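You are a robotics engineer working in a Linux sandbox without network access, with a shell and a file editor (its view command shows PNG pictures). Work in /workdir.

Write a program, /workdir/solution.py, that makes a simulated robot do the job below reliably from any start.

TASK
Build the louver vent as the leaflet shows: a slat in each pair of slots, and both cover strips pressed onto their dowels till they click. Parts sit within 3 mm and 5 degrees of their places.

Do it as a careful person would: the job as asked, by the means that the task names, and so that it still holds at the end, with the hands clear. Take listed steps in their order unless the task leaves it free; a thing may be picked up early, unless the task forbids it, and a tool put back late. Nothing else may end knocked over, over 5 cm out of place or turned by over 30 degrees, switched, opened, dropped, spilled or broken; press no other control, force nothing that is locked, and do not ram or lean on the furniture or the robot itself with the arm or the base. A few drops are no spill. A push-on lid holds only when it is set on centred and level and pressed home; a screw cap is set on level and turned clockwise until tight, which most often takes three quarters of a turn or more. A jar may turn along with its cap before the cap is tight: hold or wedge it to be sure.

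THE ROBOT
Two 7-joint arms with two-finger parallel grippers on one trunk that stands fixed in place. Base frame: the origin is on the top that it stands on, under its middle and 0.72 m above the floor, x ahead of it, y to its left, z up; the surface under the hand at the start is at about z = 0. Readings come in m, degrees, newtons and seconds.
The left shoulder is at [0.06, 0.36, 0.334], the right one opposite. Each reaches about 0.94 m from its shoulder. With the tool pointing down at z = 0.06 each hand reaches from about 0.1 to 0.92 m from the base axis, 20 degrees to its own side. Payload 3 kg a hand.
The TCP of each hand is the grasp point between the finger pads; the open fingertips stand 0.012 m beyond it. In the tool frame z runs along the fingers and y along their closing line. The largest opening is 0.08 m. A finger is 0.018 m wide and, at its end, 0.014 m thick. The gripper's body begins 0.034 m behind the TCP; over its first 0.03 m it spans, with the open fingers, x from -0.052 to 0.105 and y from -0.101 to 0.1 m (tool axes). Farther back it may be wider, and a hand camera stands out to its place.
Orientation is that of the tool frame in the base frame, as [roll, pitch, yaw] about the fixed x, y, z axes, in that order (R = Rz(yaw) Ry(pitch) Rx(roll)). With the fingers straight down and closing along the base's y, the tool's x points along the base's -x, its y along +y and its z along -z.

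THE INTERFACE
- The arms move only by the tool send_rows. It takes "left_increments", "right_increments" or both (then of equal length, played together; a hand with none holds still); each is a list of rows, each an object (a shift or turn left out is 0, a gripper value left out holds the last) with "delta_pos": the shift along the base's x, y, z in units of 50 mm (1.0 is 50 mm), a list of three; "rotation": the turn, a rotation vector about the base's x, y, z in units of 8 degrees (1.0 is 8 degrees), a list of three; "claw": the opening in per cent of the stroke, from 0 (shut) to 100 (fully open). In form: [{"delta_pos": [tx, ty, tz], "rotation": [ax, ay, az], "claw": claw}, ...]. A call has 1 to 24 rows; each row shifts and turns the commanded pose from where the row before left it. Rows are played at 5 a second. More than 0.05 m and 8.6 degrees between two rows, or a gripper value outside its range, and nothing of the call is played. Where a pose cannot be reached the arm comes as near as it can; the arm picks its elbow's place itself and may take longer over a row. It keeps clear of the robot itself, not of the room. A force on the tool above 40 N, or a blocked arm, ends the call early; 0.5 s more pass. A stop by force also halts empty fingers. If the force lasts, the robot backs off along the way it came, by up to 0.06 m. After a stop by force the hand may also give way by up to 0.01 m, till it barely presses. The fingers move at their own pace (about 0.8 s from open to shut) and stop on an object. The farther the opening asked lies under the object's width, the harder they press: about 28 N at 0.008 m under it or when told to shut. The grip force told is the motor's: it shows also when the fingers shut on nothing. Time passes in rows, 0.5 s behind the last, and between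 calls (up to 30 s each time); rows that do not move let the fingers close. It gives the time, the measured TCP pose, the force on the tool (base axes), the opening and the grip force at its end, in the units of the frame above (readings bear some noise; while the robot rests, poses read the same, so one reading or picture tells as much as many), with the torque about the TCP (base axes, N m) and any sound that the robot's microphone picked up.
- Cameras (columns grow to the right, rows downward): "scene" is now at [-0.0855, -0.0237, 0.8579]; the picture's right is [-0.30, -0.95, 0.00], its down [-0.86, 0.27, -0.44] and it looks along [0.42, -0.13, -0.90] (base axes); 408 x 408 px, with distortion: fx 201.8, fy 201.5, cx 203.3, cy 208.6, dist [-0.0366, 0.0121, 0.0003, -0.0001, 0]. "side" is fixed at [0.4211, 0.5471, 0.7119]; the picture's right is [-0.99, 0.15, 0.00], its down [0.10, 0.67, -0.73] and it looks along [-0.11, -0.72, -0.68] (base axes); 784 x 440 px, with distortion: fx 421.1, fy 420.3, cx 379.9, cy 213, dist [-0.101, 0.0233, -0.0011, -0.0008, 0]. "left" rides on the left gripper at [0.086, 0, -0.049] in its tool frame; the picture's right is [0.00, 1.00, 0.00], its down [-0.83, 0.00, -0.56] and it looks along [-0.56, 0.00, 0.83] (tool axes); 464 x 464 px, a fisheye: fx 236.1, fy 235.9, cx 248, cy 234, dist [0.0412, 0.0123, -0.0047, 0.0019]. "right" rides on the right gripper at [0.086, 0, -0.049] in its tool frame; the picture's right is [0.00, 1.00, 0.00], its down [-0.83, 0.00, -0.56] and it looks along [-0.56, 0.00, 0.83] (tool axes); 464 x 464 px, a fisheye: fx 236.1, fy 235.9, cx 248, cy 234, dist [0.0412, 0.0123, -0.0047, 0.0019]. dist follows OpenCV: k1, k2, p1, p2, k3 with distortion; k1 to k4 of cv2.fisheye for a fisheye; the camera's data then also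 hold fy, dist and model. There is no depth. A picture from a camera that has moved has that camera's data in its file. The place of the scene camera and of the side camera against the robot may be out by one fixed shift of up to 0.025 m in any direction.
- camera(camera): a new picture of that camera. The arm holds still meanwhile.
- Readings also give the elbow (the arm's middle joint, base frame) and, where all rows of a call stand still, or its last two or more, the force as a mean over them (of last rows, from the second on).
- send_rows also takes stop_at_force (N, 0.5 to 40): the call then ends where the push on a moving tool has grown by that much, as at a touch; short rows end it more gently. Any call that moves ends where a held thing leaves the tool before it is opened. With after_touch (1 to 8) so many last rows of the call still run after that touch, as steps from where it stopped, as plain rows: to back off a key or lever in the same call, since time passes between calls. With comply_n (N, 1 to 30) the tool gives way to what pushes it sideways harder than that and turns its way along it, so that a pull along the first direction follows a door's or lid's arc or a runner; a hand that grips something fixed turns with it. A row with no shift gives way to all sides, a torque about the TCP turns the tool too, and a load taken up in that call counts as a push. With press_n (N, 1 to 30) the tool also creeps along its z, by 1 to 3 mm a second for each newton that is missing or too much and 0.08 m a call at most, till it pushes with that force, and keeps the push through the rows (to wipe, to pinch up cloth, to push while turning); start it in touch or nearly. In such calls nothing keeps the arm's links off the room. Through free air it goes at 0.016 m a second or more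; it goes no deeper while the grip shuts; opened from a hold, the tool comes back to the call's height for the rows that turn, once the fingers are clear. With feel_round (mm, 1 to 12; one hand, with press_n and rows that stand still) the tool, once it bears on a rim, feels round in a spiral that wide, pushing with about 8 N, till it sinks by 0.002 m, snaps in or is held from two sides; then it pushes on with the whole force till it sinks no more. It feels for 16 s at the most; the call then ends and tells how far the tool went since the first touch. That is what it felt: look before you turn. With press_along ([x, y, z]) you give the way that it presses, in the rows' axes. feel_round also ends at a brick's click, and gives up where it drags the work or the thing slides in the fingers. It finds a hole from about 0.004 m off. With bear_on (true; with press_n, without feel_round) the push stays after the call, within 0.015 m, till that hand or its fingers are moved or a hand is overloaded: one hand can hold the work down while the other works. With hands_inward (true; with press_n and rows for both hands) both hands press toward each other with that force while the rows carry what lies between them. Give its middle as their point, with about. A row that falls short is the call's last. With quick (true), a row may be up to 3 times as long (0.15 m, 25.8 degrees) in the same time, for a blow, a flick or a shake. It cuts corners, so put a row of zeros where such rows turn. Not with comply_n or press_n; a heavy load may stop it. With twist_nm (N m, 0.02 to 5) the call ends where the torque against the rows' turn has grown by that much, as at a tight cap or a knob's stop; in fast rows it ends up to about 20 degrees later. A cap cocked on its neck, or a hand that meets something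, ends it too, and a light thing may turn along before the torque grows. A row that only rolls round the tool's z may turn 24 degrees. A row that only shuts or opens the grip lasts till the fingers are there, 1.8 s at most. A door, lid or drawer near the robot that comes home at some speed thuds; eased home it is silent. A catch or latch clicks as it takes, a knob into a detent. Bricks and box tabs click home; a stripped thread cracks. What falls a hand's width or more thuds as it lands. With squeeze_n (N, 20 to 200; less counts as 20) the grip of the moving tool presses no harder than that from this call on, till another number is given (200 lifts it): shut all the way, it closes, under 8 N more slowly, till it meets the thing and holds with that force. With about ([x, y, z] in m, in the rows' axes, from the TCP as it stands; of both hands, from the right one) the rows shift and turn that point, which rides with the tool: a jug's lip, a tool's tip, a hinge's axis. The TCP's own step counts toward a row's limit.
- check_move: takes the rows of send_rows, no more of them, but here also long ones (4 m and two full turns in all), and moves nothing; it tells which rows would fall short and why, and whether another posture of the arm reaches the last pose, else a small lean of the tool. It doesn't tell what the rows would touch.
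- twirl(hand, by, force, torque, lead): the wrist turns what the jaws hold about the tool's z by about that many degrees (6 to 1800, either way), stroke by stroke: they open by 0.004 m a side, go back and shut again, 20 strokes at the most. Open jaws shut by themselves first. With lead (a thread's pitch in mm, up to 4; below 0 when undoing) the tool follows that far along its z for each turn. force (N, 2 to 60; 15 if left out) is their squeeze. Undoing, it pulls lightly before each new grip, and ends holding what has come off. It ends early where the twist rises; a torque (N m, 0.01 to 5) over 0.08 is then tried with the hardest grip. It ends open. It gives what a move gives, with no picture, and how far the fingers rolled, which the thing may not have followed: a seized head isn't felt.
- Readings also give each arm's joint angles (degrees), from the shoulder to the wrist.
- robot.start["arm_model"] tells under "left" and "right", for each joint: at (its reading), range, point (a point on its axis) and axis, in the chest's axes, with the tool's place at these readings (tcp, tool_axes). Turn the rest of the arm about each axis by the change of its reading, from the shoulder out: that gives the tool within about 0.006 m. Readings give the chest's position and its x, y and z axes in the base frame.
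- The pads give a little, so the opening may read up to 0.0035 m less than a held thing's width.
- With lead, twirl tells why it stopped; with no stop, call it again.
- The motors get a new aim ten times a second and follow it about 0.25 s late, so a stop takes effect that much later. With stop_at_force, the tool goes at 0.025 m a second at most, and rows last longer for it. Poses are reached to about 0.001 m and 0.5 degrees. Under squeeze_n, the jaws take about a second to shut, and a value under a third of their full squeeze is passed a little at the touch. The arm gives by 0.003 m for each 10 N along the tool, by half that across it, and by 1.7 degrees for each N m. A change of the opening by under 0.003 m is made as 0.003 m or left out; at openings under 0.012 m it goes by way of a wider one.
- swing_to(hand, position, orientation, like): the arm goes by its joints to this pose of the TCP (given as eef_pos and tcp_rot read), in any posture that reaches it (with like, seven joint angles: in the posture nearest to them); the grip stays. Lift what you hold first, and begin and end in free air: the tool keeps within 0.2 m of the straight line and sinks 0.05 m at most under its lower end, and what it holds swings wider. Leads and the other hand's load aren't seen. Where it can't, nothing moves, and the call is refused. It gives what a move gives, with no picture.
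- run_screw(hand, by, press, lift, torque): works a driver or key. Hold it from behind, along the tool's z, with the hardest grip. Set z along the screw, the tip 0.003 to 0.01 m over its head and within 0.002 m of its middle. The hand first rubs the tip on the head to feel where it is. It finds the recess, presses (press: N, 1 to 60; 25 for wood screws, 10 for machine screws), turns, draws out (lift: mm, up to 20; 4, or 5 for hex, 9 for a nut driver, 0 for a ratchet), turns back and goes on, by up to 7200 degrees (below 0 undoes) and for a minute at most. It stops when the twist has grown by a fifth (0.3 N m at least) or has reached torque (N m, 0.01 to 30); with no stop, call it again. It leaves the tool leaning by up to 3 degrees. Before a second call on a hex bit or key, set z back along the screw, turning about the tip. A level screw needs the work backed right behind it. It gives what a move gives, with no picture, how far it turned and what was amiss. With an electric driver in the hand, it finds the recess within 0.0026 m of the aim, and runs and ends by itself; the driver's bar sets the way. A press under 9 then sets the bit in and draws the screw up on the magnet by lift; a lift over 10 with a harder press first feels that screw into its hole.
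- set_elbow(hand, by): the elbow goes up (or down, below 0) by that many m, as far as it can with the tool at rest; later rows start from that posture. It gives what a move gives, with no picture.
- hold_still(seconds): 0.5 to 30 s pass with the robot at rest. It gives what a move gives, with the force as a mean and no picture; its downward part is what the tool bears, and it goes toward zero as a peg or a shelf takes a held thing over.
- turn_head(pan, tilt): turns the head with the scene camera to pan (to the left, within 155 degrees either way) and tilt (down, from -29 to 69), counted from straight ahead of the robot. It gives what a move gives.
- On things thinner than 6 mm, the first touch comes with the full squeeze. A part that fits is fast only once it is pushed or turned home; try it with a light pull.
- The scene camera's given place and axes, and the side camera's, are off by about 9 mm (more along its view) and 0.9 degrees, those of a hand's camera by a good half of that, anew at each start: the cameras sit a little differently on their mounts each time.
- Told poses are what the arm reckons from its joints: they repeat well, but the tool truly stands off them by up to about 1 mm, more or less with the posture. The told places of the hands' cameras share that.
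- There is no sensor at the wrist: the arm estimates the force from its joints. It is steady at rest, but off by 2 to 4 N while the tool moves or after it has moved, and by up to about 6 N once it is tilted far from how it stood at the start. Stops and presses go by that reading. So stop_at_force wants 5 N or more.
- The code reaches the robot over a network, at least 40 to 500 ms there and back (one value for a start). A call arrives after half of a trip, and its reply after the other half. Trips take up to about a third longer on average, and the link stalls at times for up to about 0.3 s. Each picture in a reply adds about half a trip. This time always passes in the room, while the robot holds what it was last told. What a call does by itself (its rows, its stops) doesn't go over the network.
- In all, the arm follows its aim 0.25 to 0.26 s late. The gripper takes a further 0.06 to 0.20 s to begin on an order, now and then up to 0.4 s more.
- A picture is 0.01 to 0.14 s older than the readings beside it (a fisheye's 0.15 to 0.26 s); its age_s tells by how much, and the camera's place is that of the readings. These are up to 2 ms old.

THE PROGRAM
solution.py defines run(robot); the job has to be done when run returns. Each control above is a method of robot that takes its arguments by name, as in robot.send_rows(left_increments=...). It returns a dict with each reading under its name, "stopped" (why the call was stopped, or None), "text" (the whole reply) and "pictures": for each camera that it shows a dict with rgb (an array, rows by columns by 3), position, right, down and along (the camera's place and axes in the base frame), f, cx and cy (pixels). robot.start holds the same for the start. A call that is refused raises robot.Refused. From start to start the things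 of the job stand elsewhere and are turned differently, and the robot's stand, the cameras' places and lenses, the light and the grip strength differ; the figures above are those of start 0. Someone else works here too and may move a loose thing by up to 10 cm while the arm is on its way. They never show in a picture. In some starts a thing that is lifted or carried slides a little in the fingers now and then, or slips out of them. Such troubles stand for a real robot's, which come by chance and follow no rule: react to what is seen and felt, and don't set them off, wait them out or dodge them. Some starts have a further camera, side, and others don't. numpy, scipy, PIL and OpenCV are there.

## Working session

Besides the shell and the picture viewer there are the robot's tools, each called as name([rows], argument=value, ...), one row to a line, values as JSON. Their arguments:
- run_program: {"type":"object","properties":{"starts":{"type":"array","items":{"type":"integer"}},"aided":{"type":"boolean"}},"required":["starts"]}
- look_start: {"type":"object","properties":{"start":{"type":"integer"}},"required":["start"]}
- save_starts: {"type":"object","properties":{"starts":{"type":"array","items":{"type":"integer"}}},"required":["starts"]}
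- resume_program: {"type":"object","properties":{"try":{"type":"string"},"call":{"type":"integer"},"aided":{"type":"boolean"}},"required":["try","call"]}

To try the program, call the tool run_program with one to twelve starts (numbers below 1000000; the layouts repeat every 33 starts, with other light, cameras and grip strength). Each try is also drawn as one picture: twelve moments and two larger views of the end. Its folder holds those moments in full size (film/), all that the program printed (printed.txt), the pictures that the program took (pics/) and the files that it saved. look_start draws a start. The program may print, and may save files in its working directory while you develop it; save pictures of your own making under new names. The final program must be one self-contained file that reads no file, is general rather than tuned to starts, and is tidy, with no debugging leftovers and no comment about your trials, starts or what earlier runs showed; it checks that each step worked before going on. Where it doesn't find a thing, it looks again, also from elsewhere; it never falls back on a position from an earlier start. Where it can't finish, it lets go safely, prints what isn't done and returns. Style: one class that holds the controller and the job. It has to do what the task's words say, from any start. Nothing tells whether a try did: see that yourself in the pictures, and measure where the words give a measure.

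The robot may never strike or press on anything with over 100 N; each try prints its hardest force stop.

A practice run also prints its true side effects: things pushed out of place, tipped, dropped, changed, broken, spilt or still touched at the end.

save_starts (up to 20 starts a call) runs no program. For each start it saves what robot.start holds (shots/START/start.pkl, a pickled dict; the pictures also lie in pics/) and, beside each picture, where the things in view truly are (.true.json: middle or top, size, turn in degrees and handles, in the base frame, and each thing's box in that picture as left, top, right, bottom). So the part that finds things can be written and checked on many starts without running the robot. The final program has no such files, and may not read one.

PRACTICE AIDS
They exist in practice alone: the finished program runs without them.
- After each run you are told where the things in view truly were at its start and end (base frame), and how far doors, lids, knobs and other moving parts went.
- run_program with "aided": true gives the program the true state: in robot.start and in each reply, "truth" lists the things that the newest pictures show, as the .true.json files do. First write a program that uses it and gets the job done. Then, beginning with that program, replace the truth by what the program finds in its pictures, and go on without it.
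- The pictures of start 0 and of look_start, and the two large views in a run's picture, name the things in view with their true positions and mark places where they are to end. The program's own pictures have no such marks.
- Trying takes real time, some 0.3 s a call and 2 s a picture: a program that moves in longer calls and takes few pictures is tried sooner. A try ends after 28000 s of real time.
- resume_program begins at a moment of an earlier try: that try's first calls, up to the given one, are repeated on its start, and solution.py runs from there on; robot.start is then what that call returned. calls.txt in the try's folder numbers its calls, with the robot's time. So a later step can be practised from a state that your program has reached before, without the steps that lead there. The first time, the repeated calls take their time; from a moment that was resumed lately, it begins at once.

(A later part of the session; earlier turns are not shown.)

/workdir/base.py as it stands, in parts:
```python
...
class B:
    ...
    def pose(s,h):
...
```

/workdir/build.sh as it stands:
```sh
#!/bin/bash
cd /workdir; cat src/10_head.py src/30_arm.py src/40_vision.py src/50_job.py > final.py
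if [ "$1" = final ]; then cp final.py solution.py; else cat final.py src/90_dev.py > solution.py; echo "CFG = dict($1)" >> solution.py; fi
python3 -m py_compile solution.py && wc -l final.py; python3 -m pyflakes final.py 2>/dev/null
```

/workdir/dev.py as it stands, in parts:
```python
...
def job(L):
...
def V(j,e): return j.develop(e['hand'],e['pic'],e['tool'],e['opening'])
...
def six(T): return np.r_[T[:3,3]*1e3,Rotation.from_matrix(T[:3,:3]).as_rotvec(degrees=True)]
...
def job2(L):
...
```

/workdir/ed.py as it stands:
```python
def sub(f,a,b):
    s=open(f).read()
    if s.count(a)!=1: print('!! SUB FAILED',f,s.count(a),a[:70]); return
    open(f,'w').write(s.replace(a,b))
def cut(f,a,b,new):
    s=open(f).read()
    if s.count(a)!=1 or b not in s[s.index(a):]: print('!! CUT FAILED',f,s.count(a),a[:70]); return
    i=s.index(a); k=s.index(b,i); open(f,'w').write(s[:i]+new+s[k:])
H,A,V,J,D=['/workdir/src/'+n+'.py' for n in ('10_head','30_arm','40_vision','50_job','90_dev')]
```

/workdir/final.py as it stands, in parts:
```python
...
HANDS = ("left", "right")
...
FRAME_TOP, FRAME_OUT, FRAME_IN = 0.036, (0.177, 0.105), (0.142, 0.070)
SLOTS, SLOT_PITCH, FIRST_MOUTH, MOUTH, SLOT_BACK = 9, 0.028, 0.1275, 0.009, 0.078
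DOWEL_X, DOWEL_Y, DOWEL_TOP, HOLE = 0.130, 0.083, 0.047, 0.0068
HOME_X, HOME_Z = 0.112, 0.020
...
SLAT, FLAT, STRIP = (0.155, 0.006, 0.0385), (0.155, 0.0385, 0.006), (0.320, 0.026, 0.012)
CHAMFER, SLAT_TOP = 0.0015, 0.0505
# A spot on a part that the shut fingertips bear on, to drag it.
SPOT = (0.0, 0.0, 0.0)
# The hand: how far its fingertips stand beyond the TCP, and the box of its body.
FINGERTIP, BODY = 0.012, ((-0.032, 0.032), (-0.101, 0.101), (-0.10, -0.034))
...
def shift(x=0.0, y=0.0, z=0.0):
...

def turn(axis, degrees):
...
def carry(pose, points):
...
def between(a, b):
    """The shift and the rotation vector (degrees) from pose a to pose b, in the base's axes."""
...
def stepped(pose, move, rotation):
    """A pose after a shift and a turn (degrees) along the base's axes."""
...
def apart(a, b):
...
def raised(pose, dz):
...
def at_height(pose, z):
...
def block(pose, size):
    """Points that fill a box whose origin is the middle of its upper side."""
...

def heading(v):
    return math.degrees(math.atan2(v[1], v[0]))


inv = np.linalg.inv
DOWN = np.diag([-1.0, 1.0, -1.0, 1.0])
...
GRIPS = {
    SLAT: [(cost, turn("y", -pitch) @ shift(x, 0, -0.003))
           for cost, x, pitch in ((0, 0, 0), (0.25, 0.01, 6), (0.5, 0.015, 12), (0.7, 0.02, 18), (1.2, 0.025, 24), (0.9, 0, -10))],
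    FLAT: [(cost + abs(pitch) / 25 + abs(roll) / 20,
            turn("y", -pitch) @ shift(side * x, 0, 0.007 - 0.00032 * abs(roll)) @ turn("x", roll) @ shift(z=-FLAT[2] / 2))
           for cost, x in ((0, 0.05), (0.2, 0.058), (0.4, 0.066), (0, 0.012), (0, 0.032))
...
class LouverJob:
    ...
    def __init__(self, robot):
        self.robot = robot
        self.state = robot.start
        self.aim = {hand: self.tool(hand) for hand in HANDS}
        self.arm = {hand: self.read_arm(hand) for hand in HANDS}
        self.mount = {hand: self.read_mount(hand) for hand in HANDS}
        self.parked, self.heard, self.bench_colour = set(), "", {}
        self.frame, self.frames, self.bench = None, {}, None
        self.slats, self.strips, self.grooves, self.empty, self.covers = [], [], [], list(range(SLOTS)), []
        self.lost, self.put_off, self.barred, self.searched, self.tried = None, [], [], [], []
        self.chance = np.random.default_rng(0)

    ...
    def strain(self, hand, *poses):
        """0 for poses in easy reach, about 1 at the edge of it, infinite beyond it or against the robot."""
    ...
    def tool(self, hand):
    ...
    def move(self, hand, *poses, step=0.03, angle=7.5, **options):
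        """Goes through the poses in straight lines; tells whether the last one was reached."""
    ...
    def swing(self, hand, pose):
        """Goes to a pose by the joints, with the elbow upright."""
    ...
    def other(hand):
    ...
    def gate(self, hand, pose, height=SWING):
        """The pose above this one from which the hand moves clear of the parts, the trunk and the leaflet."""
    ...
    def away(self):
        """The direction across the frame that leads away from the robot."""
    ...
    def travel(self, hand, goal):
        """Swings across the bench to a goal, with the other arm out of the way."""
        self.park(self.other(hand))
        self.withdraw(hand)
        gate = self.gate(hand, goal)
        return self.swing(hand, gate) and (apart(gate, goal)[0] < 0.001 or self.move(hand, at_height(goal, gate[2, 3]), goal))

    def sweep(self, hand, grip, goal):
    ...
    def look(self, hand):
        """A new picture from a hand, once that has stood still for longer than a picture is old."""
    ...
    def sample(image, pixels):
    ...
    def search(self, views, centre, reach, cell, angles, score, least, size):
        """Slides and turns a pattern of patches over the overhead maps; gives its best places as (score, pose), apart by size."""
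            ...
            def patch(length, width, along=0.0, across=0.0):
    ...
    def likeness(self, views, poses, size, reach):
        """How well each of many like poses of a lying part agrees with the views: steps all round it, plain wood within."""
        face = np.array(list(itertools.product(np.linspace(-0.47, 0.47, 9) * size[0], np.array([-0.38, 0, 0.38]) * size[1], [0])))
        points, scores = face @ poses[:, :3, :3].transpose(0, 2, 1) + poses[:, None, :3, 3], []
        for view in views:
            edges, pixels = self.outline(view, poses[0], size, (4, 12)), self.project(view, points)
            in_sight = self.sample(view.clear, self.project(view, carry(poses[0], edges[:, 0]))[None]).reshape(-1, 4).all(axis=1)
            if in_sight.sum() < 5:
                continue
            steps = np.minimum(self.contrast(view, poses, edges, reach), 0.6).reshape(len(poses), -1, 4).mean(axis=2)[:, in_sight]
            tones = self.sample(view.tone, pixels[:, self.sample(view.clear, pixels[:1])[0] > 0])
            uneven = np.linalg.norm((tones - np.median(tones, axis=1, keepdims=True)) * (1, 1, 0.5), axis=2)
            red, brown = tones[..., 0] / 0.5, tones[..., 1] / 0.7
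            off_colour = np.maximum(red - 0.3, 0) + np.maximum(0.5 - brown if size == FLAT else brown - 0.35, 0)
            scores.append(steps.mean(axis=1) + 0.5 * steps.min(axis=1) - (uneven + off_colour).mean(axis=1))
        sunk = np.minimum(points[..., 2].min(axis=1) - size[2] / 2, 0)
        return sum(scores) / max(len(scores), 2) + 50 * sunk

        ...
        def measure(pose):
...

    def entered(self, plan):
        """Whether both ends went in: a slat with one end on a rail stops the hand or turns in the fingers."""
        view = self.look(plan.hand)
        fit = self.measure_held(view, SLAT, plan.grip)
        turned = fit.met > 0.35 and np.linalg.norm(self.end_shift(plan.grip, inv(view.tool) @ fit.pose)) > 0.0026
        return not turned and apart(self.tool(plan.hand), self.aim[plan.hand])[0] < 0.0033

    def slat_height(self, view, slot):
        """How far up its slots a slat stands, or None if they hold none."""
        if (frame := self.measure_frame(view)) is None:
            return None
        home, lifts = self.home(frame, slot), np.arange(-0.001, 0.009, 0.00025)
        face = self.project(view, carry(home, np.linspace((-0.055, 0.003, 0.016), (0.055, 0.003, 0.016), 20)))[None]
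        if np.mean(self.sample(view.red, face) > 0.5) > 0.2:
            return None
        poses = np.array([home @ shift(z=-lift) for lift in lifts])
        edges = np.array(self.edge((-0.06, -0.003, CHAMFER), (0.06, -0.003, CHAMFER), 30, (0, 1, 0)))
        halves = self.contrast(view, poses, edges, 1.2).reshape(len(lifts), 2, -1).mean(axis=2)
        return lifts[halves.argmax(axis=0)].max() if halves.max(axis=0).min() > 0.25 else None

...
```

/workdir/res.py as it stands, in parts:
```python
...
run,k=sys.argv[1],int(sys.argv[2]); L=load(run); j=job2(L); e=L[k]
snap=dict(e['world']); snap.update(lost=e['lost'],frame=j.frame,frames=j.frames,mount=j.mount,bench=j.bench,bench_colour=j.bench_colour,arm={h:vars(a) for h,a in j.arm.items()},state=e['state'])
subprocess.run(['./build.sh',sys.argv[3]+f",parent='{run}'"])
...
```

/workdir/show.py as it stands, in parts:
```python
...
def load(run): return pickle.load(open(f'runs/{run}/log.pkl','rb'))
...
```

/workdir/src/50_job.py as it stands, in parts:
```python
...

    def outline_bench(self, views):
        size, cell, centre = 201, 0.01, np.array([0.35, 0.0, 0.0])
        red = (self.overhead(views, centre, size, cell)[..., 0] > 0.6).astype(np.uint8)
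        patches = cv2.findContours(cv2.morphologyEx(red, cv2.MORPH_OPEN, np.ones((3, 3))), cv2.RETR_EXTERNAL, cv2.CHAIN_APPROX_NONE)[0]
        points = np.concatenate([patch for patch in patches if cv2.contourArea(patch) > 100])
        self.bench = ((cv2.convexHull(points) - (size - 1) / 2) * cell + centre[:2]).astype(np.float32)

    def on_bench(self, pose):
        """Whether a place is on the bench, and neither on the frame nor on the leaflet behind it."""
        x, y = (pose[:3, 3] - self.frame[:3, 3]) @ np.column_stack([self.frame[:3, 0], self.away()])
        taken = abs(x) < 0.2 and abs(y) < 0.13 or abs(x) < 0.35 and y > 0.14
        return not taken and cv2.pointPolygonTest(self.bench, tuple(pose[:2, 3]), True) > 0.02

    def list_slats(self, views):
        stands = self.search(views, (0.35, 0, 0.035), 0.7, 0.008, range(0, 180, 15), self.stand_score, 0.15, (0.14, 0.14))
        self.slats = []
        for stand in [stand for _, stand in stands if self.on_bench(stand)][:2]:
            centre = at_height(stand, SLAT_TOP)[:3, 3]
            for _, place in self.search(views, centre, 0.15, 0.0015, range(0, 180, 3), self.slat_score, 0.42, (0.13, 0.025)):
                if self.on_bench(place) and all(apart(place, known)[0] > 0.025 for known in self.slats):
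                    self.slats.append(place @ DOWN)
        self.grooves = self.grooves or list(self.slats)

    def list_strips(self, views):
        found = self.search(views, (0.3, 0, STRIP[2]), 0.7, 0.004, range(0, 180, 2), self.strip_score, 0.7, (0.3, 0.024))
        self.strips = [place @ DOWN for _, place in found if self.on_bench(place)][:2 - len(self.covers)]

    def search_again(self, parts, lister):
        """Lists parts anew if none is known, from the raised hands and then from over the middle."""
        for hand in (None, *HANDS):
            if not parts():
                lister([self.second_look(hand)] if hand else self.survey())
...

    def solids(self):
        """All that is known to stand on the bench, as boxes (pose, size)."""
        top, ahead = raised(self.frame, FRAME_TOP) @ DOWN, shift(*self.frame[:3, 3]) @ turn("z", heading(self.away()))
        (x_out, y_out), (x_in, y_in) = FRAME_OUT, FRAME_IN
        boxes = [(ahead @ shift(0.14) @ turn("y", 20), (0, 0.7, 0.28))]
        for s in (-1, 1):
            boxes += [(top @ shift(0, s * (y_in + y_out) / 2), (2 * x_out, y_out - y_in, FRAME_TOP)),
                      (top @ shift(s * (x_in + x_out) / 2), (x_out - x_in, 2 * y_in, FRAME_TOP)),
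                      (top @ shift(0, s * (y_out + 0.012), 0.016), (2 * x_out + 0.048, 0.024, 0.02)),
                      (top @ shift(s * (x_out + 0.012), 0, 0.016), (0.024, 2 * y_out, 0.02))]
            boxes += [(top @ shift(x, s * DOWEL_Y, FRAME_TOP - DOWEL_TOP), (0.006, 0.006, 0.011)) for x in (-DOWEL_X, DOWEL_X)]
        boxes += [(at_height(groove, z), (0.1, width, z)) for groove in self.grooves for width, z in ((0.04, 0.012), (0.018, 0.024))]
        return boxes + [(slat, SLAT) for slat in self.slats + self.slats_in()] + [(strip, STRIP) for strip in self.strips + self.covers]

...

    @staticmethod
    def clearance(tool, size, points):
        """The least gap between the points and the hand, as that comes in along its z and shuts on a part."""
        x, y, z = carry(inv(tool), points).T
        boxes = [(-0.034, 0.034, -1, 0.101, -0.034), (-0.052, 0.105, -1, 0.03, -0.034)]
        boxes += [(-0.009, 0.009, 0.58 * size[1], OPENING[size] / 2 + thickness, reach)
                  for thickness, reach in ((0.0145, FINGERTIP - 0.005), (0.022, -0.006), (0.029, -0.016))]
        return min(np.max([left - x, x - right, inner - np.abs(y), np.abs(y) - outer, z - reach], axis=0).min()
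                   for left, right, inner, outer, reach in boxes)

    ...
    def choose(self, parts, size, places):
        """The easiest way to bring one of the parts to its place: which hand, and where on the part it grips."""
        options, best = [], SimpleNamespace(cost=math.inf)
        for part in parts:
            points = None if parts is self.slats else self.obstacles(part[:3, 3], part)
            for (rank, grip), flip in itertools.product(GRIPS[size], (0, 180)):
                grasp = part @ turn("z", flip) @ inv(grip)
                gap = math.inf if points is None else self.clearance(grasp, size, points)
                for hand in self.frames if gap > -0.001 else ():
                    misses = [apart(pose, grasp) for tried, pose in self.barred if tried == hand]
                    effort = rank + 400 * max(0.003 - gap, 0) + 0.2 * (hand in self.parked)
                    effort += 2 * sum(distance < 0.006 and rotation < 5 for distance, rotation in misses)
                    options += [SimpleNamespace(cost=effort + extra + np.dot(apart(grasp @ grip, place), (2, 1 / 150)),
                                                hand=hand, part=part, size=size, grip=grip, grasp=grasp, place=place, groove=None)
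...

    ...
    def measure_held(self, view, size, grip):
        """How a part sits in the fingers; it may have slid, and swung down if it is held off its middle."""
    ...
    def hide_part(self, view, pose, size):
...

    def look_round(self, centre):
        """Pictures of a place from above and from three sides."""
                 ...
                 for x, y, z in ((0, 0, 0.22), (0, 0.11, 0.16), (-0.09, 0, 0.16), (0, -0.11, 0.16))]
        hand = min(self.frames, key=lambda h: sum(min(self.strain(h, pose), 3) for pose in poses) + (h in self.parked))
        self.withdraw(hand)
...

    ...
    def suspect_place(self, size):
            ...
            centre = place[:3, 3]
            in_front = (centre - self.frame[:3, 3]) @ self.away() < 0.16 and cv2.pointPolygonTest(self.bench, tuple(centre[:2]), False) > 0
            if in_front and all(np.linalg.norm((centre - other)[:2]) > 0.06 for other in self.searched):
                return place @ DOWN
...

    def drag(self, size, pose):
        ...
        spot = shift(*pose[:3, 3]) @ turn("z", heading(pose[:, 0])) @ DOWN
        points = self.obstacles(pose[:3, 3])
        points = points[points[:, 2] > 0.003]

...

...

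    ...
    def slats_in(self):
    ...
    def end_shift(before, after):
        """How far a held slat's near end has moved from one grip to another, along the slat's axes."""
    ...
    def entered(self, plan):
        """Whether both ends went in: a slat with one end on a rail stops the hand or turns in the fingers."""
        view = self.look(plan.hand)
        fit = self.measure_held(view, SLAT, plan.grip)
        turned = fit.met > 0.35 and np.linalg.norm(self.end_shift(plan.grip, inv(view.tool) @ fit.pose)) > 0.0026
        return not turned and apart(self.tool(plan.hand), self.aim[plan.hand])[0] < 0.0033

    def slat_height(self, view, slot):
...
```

View /workdir/v/a.png

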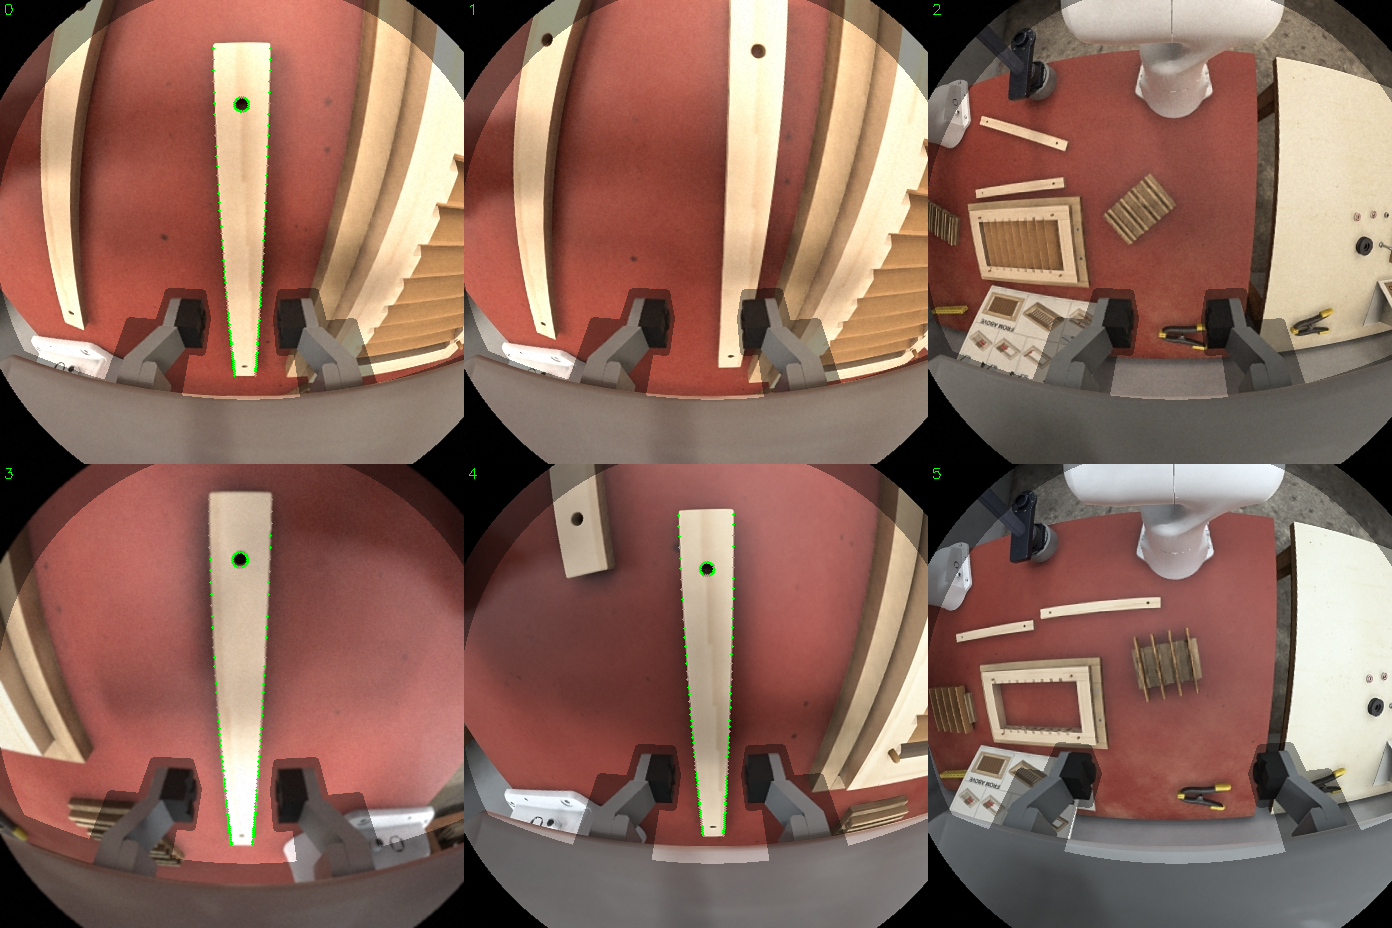

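```bash
cd /workdir && cat > e1.py <<'E'
from ed import *
sub(H,'''CHAMFER, SLAT_TOP = 0.0015, 0.0505
''','''CHAMFER, SLAT_TOP = 0.0015, 0.0505
# The leaflet, which stands like a tent: the depth and the width of its foot, and the height of its sheets.
LEAFLET = (0.193, 0.42, 0.28)
''')
sub(H,'''DOWEL_X, DOWEL_Y, DOWEL_TOP, HOLE = 0.130, 0.083, 0.047, 0.0068''','''DOWEL, DOWEL_X, DOWEL_Y, HOLE = (0.006, 0.006, 0.011), 0.130, 0.083, 0.0068''')
sub(H,'''def heading(v):''','''def halfway(a, b):
    return stepped(a, *(part / 2 for part in between(a, b)))


def heading(v):''')
sub(A,"self.frame, self.frames, self.bench = None, {}, None","self.frame, self.frames, self.bench, self.leaflet = None, {}, None, None")
sub(A,'''        return self.swing(hand, gate) and (apart(gate, goal)[0] < 0.001 or self.move(hand, at_height(goal, gate[2, 3]), goal))
''','''        if not (self.swing(hand, gate) or self.swing(hand, halfway(self.aim[hand], gate)) and self.swing(hand, gate)):
            return False
        return apart(gate, goal)[0] < 0.001 or self.move(hand, at_height(goal, gate[2, 3]), goal)
''')
sub(V,'''    @staticmethod
    def stand_score(patch):''','''    @staticmethod
    def leaflet_score(patch):
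        third, end = LEAFLET[1] / 3, LEAFLET[1] / 2
        foot = [patch(0.02, third, 0.012, across).light - patch(0.008, third, -0.008, across).light for across in (-third, 0, third)]
        ends = [patch(0.02, 0.02, 0.012, s * (end - 0.015)).light - patch(0.02, 0.02, 0.012, s * (end + 0.018)).light for s in (-1, 1)]
        return np.mean(np.minimum(foot, 1), axis=0) + np.mean(np.minimum(ends, 1), axis=0)

    @staticmethod
    def stand_score(patch):''')
cut(J,"    def outline_bench(self, views):","        size, cell, centre = 201",'''    def outline_bench(self, views):
        """Finds the bench's outline and the middle of the leaflet's foot, whose x leads away from the robot."""
        behind, angle = self.frame[:3, 3] + 0.15 * self.away(), heading(self.away())
        found = self.search(views, behind, 0.2, 0.004, angle + np.arange(-12, 13, 1.5), self.leaflet_score, 0.5, LEAFLET[:2])
        self.leaflet = found[0][1] if found else shift(*behind) @ turn("z", angle)
''')
cut(J,"    def on_bench(self, pose):","    def list_strips(",'''    def on_bench(self, pose):
        """Whether a place is on the bench, and neither on the frame nor on or behind the leaflet."""
        on_frame = (np.abs(carry(inv(self.frame), pose[:3, 3])[:2]) < (0.2, 0.13)).all()
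        return not on_frame and self.in_sight(pose) and cv2.pointPolygonTest(self.bench, tuple(pose[:2, 3]), True) > 0.02

    def in_sight(self, pose):
        """Whether a place is not covered by the leaflet, as the robot sees it."""
        x, y, _ = carry(inv(self.leaflet), pose[:3, 3])
        return x < -0.01 or abs(y) > LEAFLET[1] / 2 + 0.02 + 0.6 * x

    def list_slats(self, views):
        """Finds the stands, and the slats in each of them with the help of a closer picture."""
        stands = self.search(views, (0.35, 0, 0.035), 0.7, 0.008, range(0, 180, 15), self.stand_score, 0.15, (0.14, 0.14))
        self.slats = []
        for stand in [stand for _, stand in stands if self.on_bench(stand)][:2]:
            centre = at_height(stand, SLAT_TOP)[:3, 3]
            close = self.look_round(centre, [(*self.chance.uniform(-0.015, 0.015, 2), 0.22)])
            least = 0.8 if close else 0.5
            for _, place in self.search(views + close, centre, 0.15, 0.0015, range(0, 180, 3), self.slat_score, least, (0.13, 0.025)):
                if self.on_bench(place) and all(apart(place, known)[0] > 0.025 for known in self.slats):
                    self.slats.append(place @ DOWN)
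        self.grooves += [slat for slat in self.slats if all(apart(slat, groove)[0] > 0.02 for groove in self.grooves)]

''')
cut(J,"    def solids(self):","    @staticmethod\n    def clearance",'''    def dowels(self, frame):
        return [frame @ shift(x, y, FRAME_TOP + DOWEL[2]) @ DOWN for x in (-DOWEL_X, DOWEL_X) for y in (-DOWEL_Y, DOWEL_Y)]

    def sheets(self):
        """The leaflet's two sides, as boxes (pose, size)."""
        return [(self.leaflet @ shift(x) @ turn("y", lean), (0, *LEAFLET[1:])) for x, lean in ((0, 20), (LEAFLET[0], -20))]

    def solids(self):
        """All that is known to stand on the bench, as boxes (pose, size)."""
        top, (x_out, y_out), (x_in, y_in) = raised(self.frame, FRAME_TOP) @ DOWN, FRAME_OUT, FRAME_IN
        boxes = self.sheets() + [(dowel, DOWEL) for dowel in self.dowels(self.frame)]
        for s in (-1, 1):
            boxes += [(top @ shift(0, s * (y_in + y_out) / 2), (2 * x_out, y_out - y_in, FRAME_TOP)),
                      (top @ shift(s * (x_in + x_out) / 2), (x_out - x_in, 2 * y_in, FRAME_TOP)),
                      (top @ shift(0, s * (y_out + 0.012), 0.016), (2 * x_out + 0.048, 0.024, 0.02)),
                      (top @ shift(s * (x_out + 0.012), 0, 0.016), (0.024, 2 * y_out, 0.02))]
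        boxes += [(at_height(groove, z), (0.1, width, z)) for groove in self.grooves for width, z in ((0.04, 0.012), (0.018, 0.024))]
        return boxes + [(slat, SLAT) for slat in self.slats + self.slats_in()] + [(strip, STRIP) for strip in self.strips + self.covers]

    @staticmethod
    def obstacles(part, boxes):
        """Points of the bench and of the boxes that are near a part, without that part itself."""
        points = np.concatenate([block(pose, size) for pose, size in [(shift(*part[:2, 3]), (0.3, 0.3, 0)), *boxes] if pose is not part])
        return points[np.linalg.norm(points - part[:3, 3], axis=1) < 0.26]

''')
sub(J,"    def dowels(self, frame):","    @staticmethod\n    def dowels(frame):")
sub(J,"points = None if parts is self.slats else self.obstacles(part[:3, 3], part)","points = self.obstacles(part, self.sheets() if parts is self.slats else self.solids())")
sub(J,"gap = math.inf if points is None else self.clearance(grasp, size, points)","gap = self.clearance(grasp, size, points)")
sub(J,"points = self.obstacles(pose[:3, 3])","points = self.obstacles(spot, self.solids())")
cut(J,"    def look_round(self, centre):","        hand = min(self.frames",'''    def look_round(self, centre, spots=((0, 0, 0.22), (0, 0.11, 0.16), (-0.09, 0, 0.16), (0, -0.11, 0.16))):
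        """Pictures of a place from spots over it; by default from above and from three sides."""
        ahead, views = shift(*centre[:2]) @ turn("z", heading(self.away())), []
        beyond = max((centre - self.frame[:3, 3]) @ self.away(), 0)
        poses = [ahead @ shift(0.06 - beyond + x, y, z) @ DOWN @ turn("y", 20) for x, y, z in spots]
''')
sub(J,"in_front = (centre - self.frame[:3, 3]) @ self.away() < 0.16 and cv2.pointPolygonTest(self.bench, tuple(centre[:2]), False) > 0\n            if in_front and",
      "in_sight = self.in_sight(place) and cv2.pointPolygonTest(self.bench, tuple(centre[:2]), False) > 0\n            if in_sight and")
sub(J,'''        view = self.look(plan.hand)
        fit = self.measure_held(view, SLAT, plan.grip)
''','''        view = self.look(plan.hand)
        for dowel in self.dowels(self.frames[plan.hand]):
            self.hide_part(view, dowel, DOWEL)
        fit = self.measure_held(view, SLAT, plan.grip)
''')
sub(V,"            in_sight = self.sample(","            seen = self.sample(")
sub(V,"if in_sight.sum() < 5","if seen.sum() < 5"); sub(V,"[:, in_sight]","[:, seen]")
sub('res.py',"bench=j.bench,","bench=j.bench,leaflet=j.leaflet,")
E
python3 e1.py && ./build.sh 'limit=1000' && grep -n "DOWEL_TOP" src/[1345]*.py; cat > q4.py <<'E'
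from dev import *
S=pickle.load(open('surveys.pkl','rb'))
for s,(L,F) in sorted(S.items()):
    j=job(L)
    for h,(f,m) in F.items(): j.frame=j.frames[h]=f; j.mount[h]=m
    t=[t for t in L[0]['start']['truth'] if t['name']=='leaflet'][0]
    behind, angle = j.frame[:3, 3] + 0.15 * j.away(), heading(j.away())
    f=j.search(j.views, behind, 0.2, 0.004, angle + np.arange(-12, 13, 1.5), j.leaflet_score, 0.1, LEAFLET[:2])
    P=shift(*t['centre'][:2])@turn('z',t['yaw']+90)
    if P[:3,0]@j.away()<0: P=P@turn('z',180)
    P=P@shift(-0.0965)
    print(s,[(round(v,2),six(inv(P)@p)[[0,1,5]].round()) for v,p in f])
E
python3 q4.py
```

```text
1382 final.pyTraceback (most recent call last):
  File "/workdir/q4.py", line 8, in <module>
    f=j.search(j.views, behind, 0.2, 0.004, angle + np.arange(-12, 13, 1.5), j.leaflet_score, 0.1, LEAFLET[:2])
  File "sol", line 446, in search
  File "sol", line 467, in leaflet_score
ValueError: operands could not be broadcast together with shapes (86,101) (78,101) 
```

```bash
cd /workdir && cat > e1.py <<'E'
from ed import *
cut(V,"    def leaflet_score(patch):","    @staticmethod\n    def stand_score",'''    def leaflet_score(patch):
        third, end = LEAFLET[1] / 3, LEAFLET[1] / 2
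        foot = [patch(third, 0.02, along, 0.012).light - patch(third, 0.008, along, -0.008).light for along in (-third, 0, third)]
        ends = [patch(0.02, 0.02, s * (end - 0.015), 0.012).light - patch(0.02, 0.02, s * (end + 0.018), 0.012).light for s in (-1, 1)]
        return np.mean(np.minimum(foot, 1), axis=0) + np.mean(np.minimum(ends, 1), axis=0)

''')
cut(J,"        found = self.search(views, behind, 0.2","        size, cell, centre = 201",'''        found = self.search(views, behind, 0.2, 0.004, angle - np.arange(78, 103, 1.5), self.leaflet_score, 0.5, (LEAFLET[1], LEAFLET[0]))
        self.leaflet = found[0][1] @ turn("z", 90) if found else shift(*behind) @ turn("z", angle)
''')
sub('q4.py',"angle + np.arange(-12, 13, 1.5), j.leaflet_score, 0.1, LEAFLET[:2])","angle - np.arange(78, 103, 1.5), j.leaflet_score, 0.1, (0.42,0.19))")
sub('q4.py',"inv(P)@p)","inv(P)@p@turn('z',90))")
E
python3 e1.py && ./build.sh 'limit=1000' && python3 q4.py; cat > q11.py <<'E'
from dev import *
# entered with dowels hidden
for run in sorted(os.listdir('runs')):
    if int(run[:3])<29 or not os.path.exists(f'runs/{run}/log.pkl'): continue
    L=load(run); j=job2(L); o=[]
    for k,e in enumerate(L):
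        if e['tag']=='entered' and e['world']['empty'][0] in (0,1,8):
            v=V(j,e); grip=inv(e['tool'])@e['fits'][0][1]; r=[]
            for hide in (0,1):
                if hide:
                    for d in j.dowels(e['frame']): j.hide_part(v,d,DOWEL)
                f=j.measure_held(v,SLAT,grip); r.append(f"{f.met:.2f}/{np.linalg.norm(j.end_shift(grip,inv(v.tool)@f.pose))*1e3:.1f}")
            o.append(f"s{e['world']['empty'][0]}:"+'>'.join(r))
    print(run,' '.join(o))
E
python3 q11.py
```

```text
1382 final.py
029_start10 s0:0.82/0.6>0.58/3.7 s1:0.81/1.5>0.81/1.5
029_start28 s0:1.00/0.6>0.67/11.4 s1:1.00/1.7>1.00/1.7
029_start3 
031_start28 s1:1.00/0.1>1.00/0.1
032_start11 s0:0.97/2.0>0.97/2.1 s1:0.98/0.9>0.98/0.9 s8:0.89/0.2>0.89/0.2
032_start12 s0:0.78/0.7>0.76/0.7 s1:0.79/0.7>0.79/0.7
032_start14 s0:0.75/2.8>0.50/12.1 s0:0.75/3.4>0.50/12.1 s0:0.75/2.7>0.50/12.2 s0:0.67/3.1>0.50/11.9 s0:0.75/2.3>0.50/12.0 s1:0.81/1.6>0.81/1.6 s8:1.00/0.1>1.00/0.1
032_start17 s0:0.95/0.8>0.78/9.8 s1:0.86/0.8>0.86/0.8 s8:0.83/1.4>0.83/1.4
032_start2 s0:0.92/0.3>0.86/3.2 s1:0.76/0.2>0.76/0.2 s8:0.95/0.5>0.95/0.5
032_start6 s0:1.00/0.3>0.83/8.8 s1:0.98/0.5>0.98/0.5 s8:1.00/0.7>1.00/0.7
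032_start61 s0:0.91/1.0>0.87/1.0 s1:1.00/0.4>1.00/0.4 s8:0.96/1.1>0.96/1.1
032_start8 s0:0.88/1.8>0.58/3.8 s1:0.84/0.3>0.84/0.3 s8:0.91/0.2>0.91/0.2
```

```bash
cd /workdir && cat > e1.py <<'E'
from ed import *
cut(J,"    def entered(self, plan):","    def slat_height(",'''    def entered(self, plan):
        """Whether both ends went in: a slat with one end on a rail stops the hand or turns in the fingers.

        At the first slots a dowel of the same colour stands behind the slat's end, which blurs the measure.
        """
        view = self.look(plan.hand)
        fit, play = self.measure_held(view, SLAT, plan.grip), 0.0026 if self.empty[0] else 0.0055
        turned = fit.met > 0.35 and np.linalg.norm(self.end_shift(plan.grip, inv(view.tool) @ fit.pose)) > play
        return not turned and apart(self.tool(plan.hand), self.aim[plan.hand])[0] < 0.0033

''')
cut(J,"    @staticmethod\n    def dowels(frame):","    def sheets(self):","")
sub(J,"        boxes = self.sheets() + [(dowel, DOWEL) for dowel in self.dowels(self.frame)]\n",
"        boxes = self.sheets() + [(top @ shift(x, y, -DOWEL[2]), DOWEL) for x in (-DOWEL_X, DOWEL_X) for y in (-DOWEL_Y, DOWEL_Y)]\n")
E
python3 e1.py; sed -i 's/python3 -m pyflakes final.py 2>\/dev\/null/true/' build.sh; ./build.sh 'limit=1000' && python3 q4.py; cat > q12.py <<'E'
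from dev import *
import json
L=load('032_start12'); j=job2(L)
# reach of the look over each stand and leaflet clearance of each slat, all layouts
lay=pickle.load(open('lay.pkl','rb')); print(type(lay[0]), lay[0] if not isinstance(lay[0],list) else lay[0][0])
E
python3 q12.py | cut -c1-600
```

```text
1379 final.py
1 [(1.61, array([-0., -2., -0.])), (0.47, array([-193., -162.,   -6.])), (0.31, array([ 190., -176.,    3.]))]
2 [(1.51, array([-3., -2., -2.])), (0.51, array([-195.,  -30.,  -12.]))]
3 [(1.43, array([-5., -1.,  2.])), (0.56, array([194.,  -7.,  11.])), (0.45, array([-195.,  -63.,    2.]))]
6 [(1.75, array([4., 3., 1.])), (0.46, array([-217.,   27.,    1.]))]
8 [(1.62, array([ 3., -1.,  0.])), (0.34, array([-193.,   23.,   -7.]))]
9 [(1.78, array([  1., -12.,   2.])), (0.58, array([-197.,  -39.,   -6.]))]
10 [(1.82, array([-0., -1.,  1.])), (0.58, array([-193.,  -22.,   -2.]))]
11 [(1.56, array([ 1., -2., -3.])), (0.52, array([-194.,  -51.,   -6.])), (0.51, array([197., -54.,  -7.]))]
12 [(1.61, array([-3.,  3., -2.])), (0.37, array([-193.,   42.,  -13.]))]
14 [(1.81, array([ 0., -3.,  0.])), (0.53, array([-190.,  -58.,   17.]))]
17 [(1.73, array([ 0., -6.,  1.])), (0.41, array([-198.,   60.,   -3.]))]
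28 [(1.38, array([-6.,  5., -1.])), (0.75, array([186.,  12.,   8.]))]
30 [(1.67, array([4., 1., 1.])), (0.68, array([200., -35., -10.])), (0.35, array([-187.,  -51.,   -2.]))]
61 [(1.41, array([-6.,  0., -1.])), (0.29, array([187.,  56.,   3.]))]
<class 'list'> {'name': 'louver slat', 'centre': [0.409, 0.246, 0.031], 'size': [0.006, 0.155, 0.038], 'yaw': -88.0, 'tilt': 0, 'foot_top_z': [0.012, 0.051], 'box': [390, 10, 484, 142]}
```

```bash
cd /workdir && sed -i 's/self.leaflet_score, 0.5,/self.leaflet_score, 0.9,/' src/50_job.py && cat > q12.py <<'E'
from dev import *
L=load('032_start12'); j=job2(L)
lay=pickle.load(open('lay.pkl','rb'))
extra={2:'032_start2',12:'032_start12'}
for s in range(int(sys.argv[1]),33,2):
    T=lay[s]
    fr=[t for t in T if t['name']=='louver frame'] or [t for t in load(extra[s])[0]['truth'] if t['name']=='louver frame']
    fr=fr[0]; j.frame=shift(*fr['centre'][:2])@turn('z',fr['yaw']); j.frames={h:j.frame for h in HANDS}
    t=[t for t in T if t['name']=='leaflet'][0]; P=shift(*t['centre'][:2])@turn('z',t['yaw']+90)
    if P[:3,0]@j.away()<0: P=P@turn('z',180)
    j.leaflet=P@shift(-0.0965); j.empty=list(range(9)); j.parked=set()
    j.slats=[shift(*t['centre'][:2],SLAT_TOP)@turn('z',t['yaw']+90)@DOWN for t in T if t['name']=='louver slat']
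    o=[]
    for t in T:
        if t['name']=='slat stand':
            c=np.array(t['centre']); ahead=shift(*c[:2])@turn('z',heading(j.away())); beyond=max((c-j.frame[:3,3])@j.away(),0)
            p=ahead@shift(0.06-beyond,0,0.22)@DOWN@turn('y',20)
            o.append(f"{min(j.strain(h,p,j.gate(h,p)) for h in HANDS):.1f}{'' if j.on_bench(shift(*c)) else 'X'}")
    off=sum(not j.on_bench(p) for p in j.slats); c=[]; t0=time.time()
    while j.slats:
        plan=j.choose(j.slats,SLAT,j.slat_places)
        if not plan: c.append('NONE'); break
        gap=j.clearance(plan.grasp,SLAT,j.obstacles(plan.part,j.sheets()))
        c.append(f"{plan.hand[0]}{plan.cost:.1f}"+(f"!{gap*1e3:.0f}" if gap<0.02 else '')); j.slats=[p for p in j.slats if p is not plan.part]; j.empty.pop(0); j.parked={j.other(plan.hand)}
    print(s,o,off,' '.join(c),f"{time.time()-t0:.0f}s")
E
python3 q12.py 0 > /tmp/a & python3 q12.py 1 > /tmp/b; wait; sort -n /tmp/a /tmp/b
```

```text
0 ['0.0', '0.0'] 0 r1.0 r1.0 r1.0 r1.1 l1.4 l1.9 l2.6 r3.1 r3.1 2s
1 ['0.0', '0.0'] 0 l0.5 l0.6 l0.8 l0.9 l1.0 l1.0 l1.0 l1.0 l1.0 1s
3 ['0.0', '0.0'] 0 l0.5 l0.6 l0.8 r1.2 r1.1 r1.3 l1.7 l1.7 l1.8 2s
5 ['0.0', '0.0'] 0 l0.4 l0.6 l0.7 l0.8 l1.0 l1.0 l0.9 l0.9 l0.8 1s
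7 ['0.0', '0.0'] 0 l0.5 l0.6 l0.8 r1.3 r1.2 l1.5 l1.2 l1.2 l1.1 1s
9 ['0.0'] 0 r1.1 r1.1 r1.1 r1.1 r1.1 r1.4 r1.7 r2.0 r2.3 2s
11 ['0.0', '0.0'] 0 l0.6 l0.8 r1.2 r1.3 r1.4 r1.4 l1.4 l1.2 r2.1 1s
13 ['0.0', '0.0'] 0 l0.5 l0.7 r1.4 r1.3 r1.4 r1.4 l1.5 l1.3 r1.9 1s
15 ['0.0'] 0 l0.5 l0.7 r1.2 r1.1 r1.2 r1.7 r1.7 r1.7 l2.9 1s
17 ['0.0'] 0 r0.7 r0.9 r1.0 r1.0 r1.0 r1.0 r1.2 r1.3 r2.4 1s
19 ['0.0', '0.0'] 0 l0.5 l0.6 l1.1 l1.1 l1.1 l1.1 l1.3!7 r1.9 r1.9 1s
21 ['0.0', '0.0'] 0 l0.5 r1.2 r1.0 r1.1 r1.2 r1.3 r1.3 l1.4 l1.2 1s
23 ['0.0', '0.0'] 0 r0.6 r0.7 r0.9 r1.0 r1.2 l1.2 l1.0 l1.1 l1.1 1s
25 ['0.0'] 0 l0.5 l0.6 l0.7 l1.3 r1.8 r1.6 r1.6 r1.6 r2.7 2s
27 ['0.0'] 0 r0.8 r1.0 r1.0 r1.0 r1.0 r1.1 r1.5 r1.6 r1.9 1s
29 ['0.0', '0.0'] 0 l0.6 l0.7 l0.9 l1.0 l1.1 l1.0 l1.0 l0.9 l1.3 1s
31 ['0.0'] 0 l0.5 l0.7 r1.0 r0.9 r1.0 r1.1 r1.2 l2.5 l2.3 1sTraceback (most recent call last):
  File "/workdir/q12.py", line 8, in <module>
    fr=fr[0]; j.frame=shift(*fr['centre'][:2])@turn('z',fr['yaw']); j.frames={h:j.frame for h in HANDS}
       ~~^^^
IndexError: list index out of range
```

```bash
cd /workdir && python3 - <<'E'
s=open('q12.py').read()
s=s.replace("""    fr=[t for t in T if t['name']=='louver frame'] or [t for t in load(extra[s])[0]['truth'] if t['name']=='louver frame']
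    fr=fr[0]; j.frame=shift(*fr['centre'][:2])@turn('z',fr['yaw']);""","""    fr=[t for t in T if t['name']=='louver frame']
    j.frame=shift(*fr[0]['centre'][:2])@turn('z',fr[0]['yaw']) if fr else job2(load(extra[s])).frame;""")
open('q12.py','w').write(s)
E
python3 q12.py 0; ./build.sh 'limit=1000'
```

```text
0 ['0.0', '0.0'] 0 r1.0 r1.0 r1.0 r1.1 l1.4 l1.9 l2.6 r3.1 r3.1 2s
2 ['0.0', '0.0'] 0 l0.5 l0.6 l1.1 l1.1 l1.1 l1.1 r1.5 r1.5 r1.6 1s
4 ['0.0'] 0 l0.6 l0.7 l0.9 l1.0 l1.0 l1.0 l1.0 l1.0 l1.7 1s
6 ['0.0', '0.0'] 0 r0.7 r0.9 r1.1 r1.2 r1.3 l1.3 l1.1 r1.7 r1.7 1s
8 ['0.0', '0.0'] 0 l0.8 l1.0 l1.2 l1.2 l1.1 l1.1 l2.3 r2.8 r2.7 2s
10 ['0.0', '0.0'] 0 r0.9!17 r0.9 r1.0 r0.9 r0.9 r0.9 r0.9 r1.2 r1.3 1s
12 ['0.0', '0.0'] 0 l0.6 l0.7 l1.1 l1.1 l1.1 l1.1 l1.2 r1.5 r1.3 1s
14 ['0.0'] 0 r1.0 r1.2 r1.2 r1.2 r1.2 r1.5 r1.7 r1.9 r1.9 2s
16 ['0.0', '0.0'] 0 r0.7 r0.7 r0.8 r0.9 r1.0 r1.0 r1.0 r1.2 r1.3 1s
18 ['0.0', '0.0'] 0 r0.9 r1.0 r1.0 l1.2 l1.0 r1.6 r1.7 r2.0 r2.3 2s
20 ['0.0', '0.0'] 0 l0.5 l0.7 l0.8 l1.4 r1.6 r1.4 r1.3 l1.7 l1.8 2s
22 ['0.0'] 0 l0.5 l0.6 l0.8 r1.1 r1.0 r1.7 r1.9 r2.0 l2.4 1s
24 ['0.0', '0.0'] 0 l0.5 l0.6 l0.7 l1.0 l1.1 l1.1 l1.1 r2.2 r2.2 1s
26 ['0.0', '0.0'] 0 l0.6 l0.7 l0.8 r1.1 r0.9 l1.5 l1.3 l1.5 l2.6 1s
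28 ['0.0'] 0 r0.6 r0.7 r0.8 r0.8 r0.9 r1.1 r1.1 r1.2 r1.4 1s
30 ['0.0', '0.0'] 0 r0.6 r0.7 r0.9 r0.9 r0.9 r1.1 r1.2 l1.2 l1.1 1s
32 ['0.0', '0.0'] 0 r0.5 r0.6 r0.7 r0.9 r1.0 l1.2 l1.0 l1.0 l1.0 1s
1379 final.py
```

```bash
cd /workdir && cat > e1.py <<'E'
from ed import *
sub(J,'''            points = self.obstacles(part, self.sheets() if parts is self.slats else self.solids())
''','''            boxes, room = (self.sheets(), 0.02) if parts is self.slats else (self.solids(), 0.003)
            points = self.obstacles(part, boxes)
''')
sub(J,"effort = rank + 400 * max(0.003 - gap, 0) + 0.2","effort = rank + 1.2 * max(1 - gap / room, 0) + 0.2")
E
python3 e1.py; python3 q12.py 19 | head -1; ./build.sh 'limit=1000'
```

```text
19 ['0.0', '0.0'] 0 l0.5 l0.6 l1.1 l1.1 l1.1 l1.1 r1.8 r1.9 l2.1!2 1s
1380 final.py
```

```bash
cd /workdir && cat > q13.py <<'E'
exec(open('q12.py').read().split("    o=[]")[0].replace("range(int(sys.argv[1]),33,2)","[19]"))
slat=max(j.slats,key=lambda p:(p[:3,3]-j.frame[:3,3])@j.away())
for (rank,grip),flip in itertools.product(GRIPS[SLAT],(0,180)):
    g=slat@turn('z',flip)@inv(grip)
    print(rank,flip,round(j.clearance(g,SLAT,j.obstacles(slat,j.sheets()))*1e3),[round(j.strain(h,g),1) for h in HANDS])
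E
python3 q13.py
```

```text
0 0 2 [0.0, inf]
0 180 2 [0.0, inf]
0.25 0 7 [0.0, inf]
0.25 180 2 [0.0, np.float64(0.0)]
0.5 0 15 [0.0, inf]
0.5 180 1 [0.0, 0.0]
0.7 0 27 [0.0, inf]
0.7 180 1 [0.0, 0.0]
1.2 0 28 [0.0, inf]
1.2 180 2 [0.0, 0.0]
0.9 0 0 [0.0, 0.0]
0.9 180 4 [0.0, inf]
```

```bash
cd /workdir && cat > e1.py <<'E'
from ed import *
sub(J,"(self.sheets(), 0.02) if parts is self.slats","(self.sheets(), 0.013) if parts is self.slats")
sub(J,"effort = rank + 1.2 * max(1 - gap / room, 0) + 0.2","effort = rank + 400 * max(room - gap, 0) + 0.2")
E
python3 e1.py; python3 q12.py 19 | head -1; ./build.sh 'limit=1000'
```

```text
19 ['0.0', '0.0'] 0 l0.5 l0.6 l1.1 l1.1 l1.1 l1.1 l1.8!15 r1.9 r1.9 2s
1380 final.py
```

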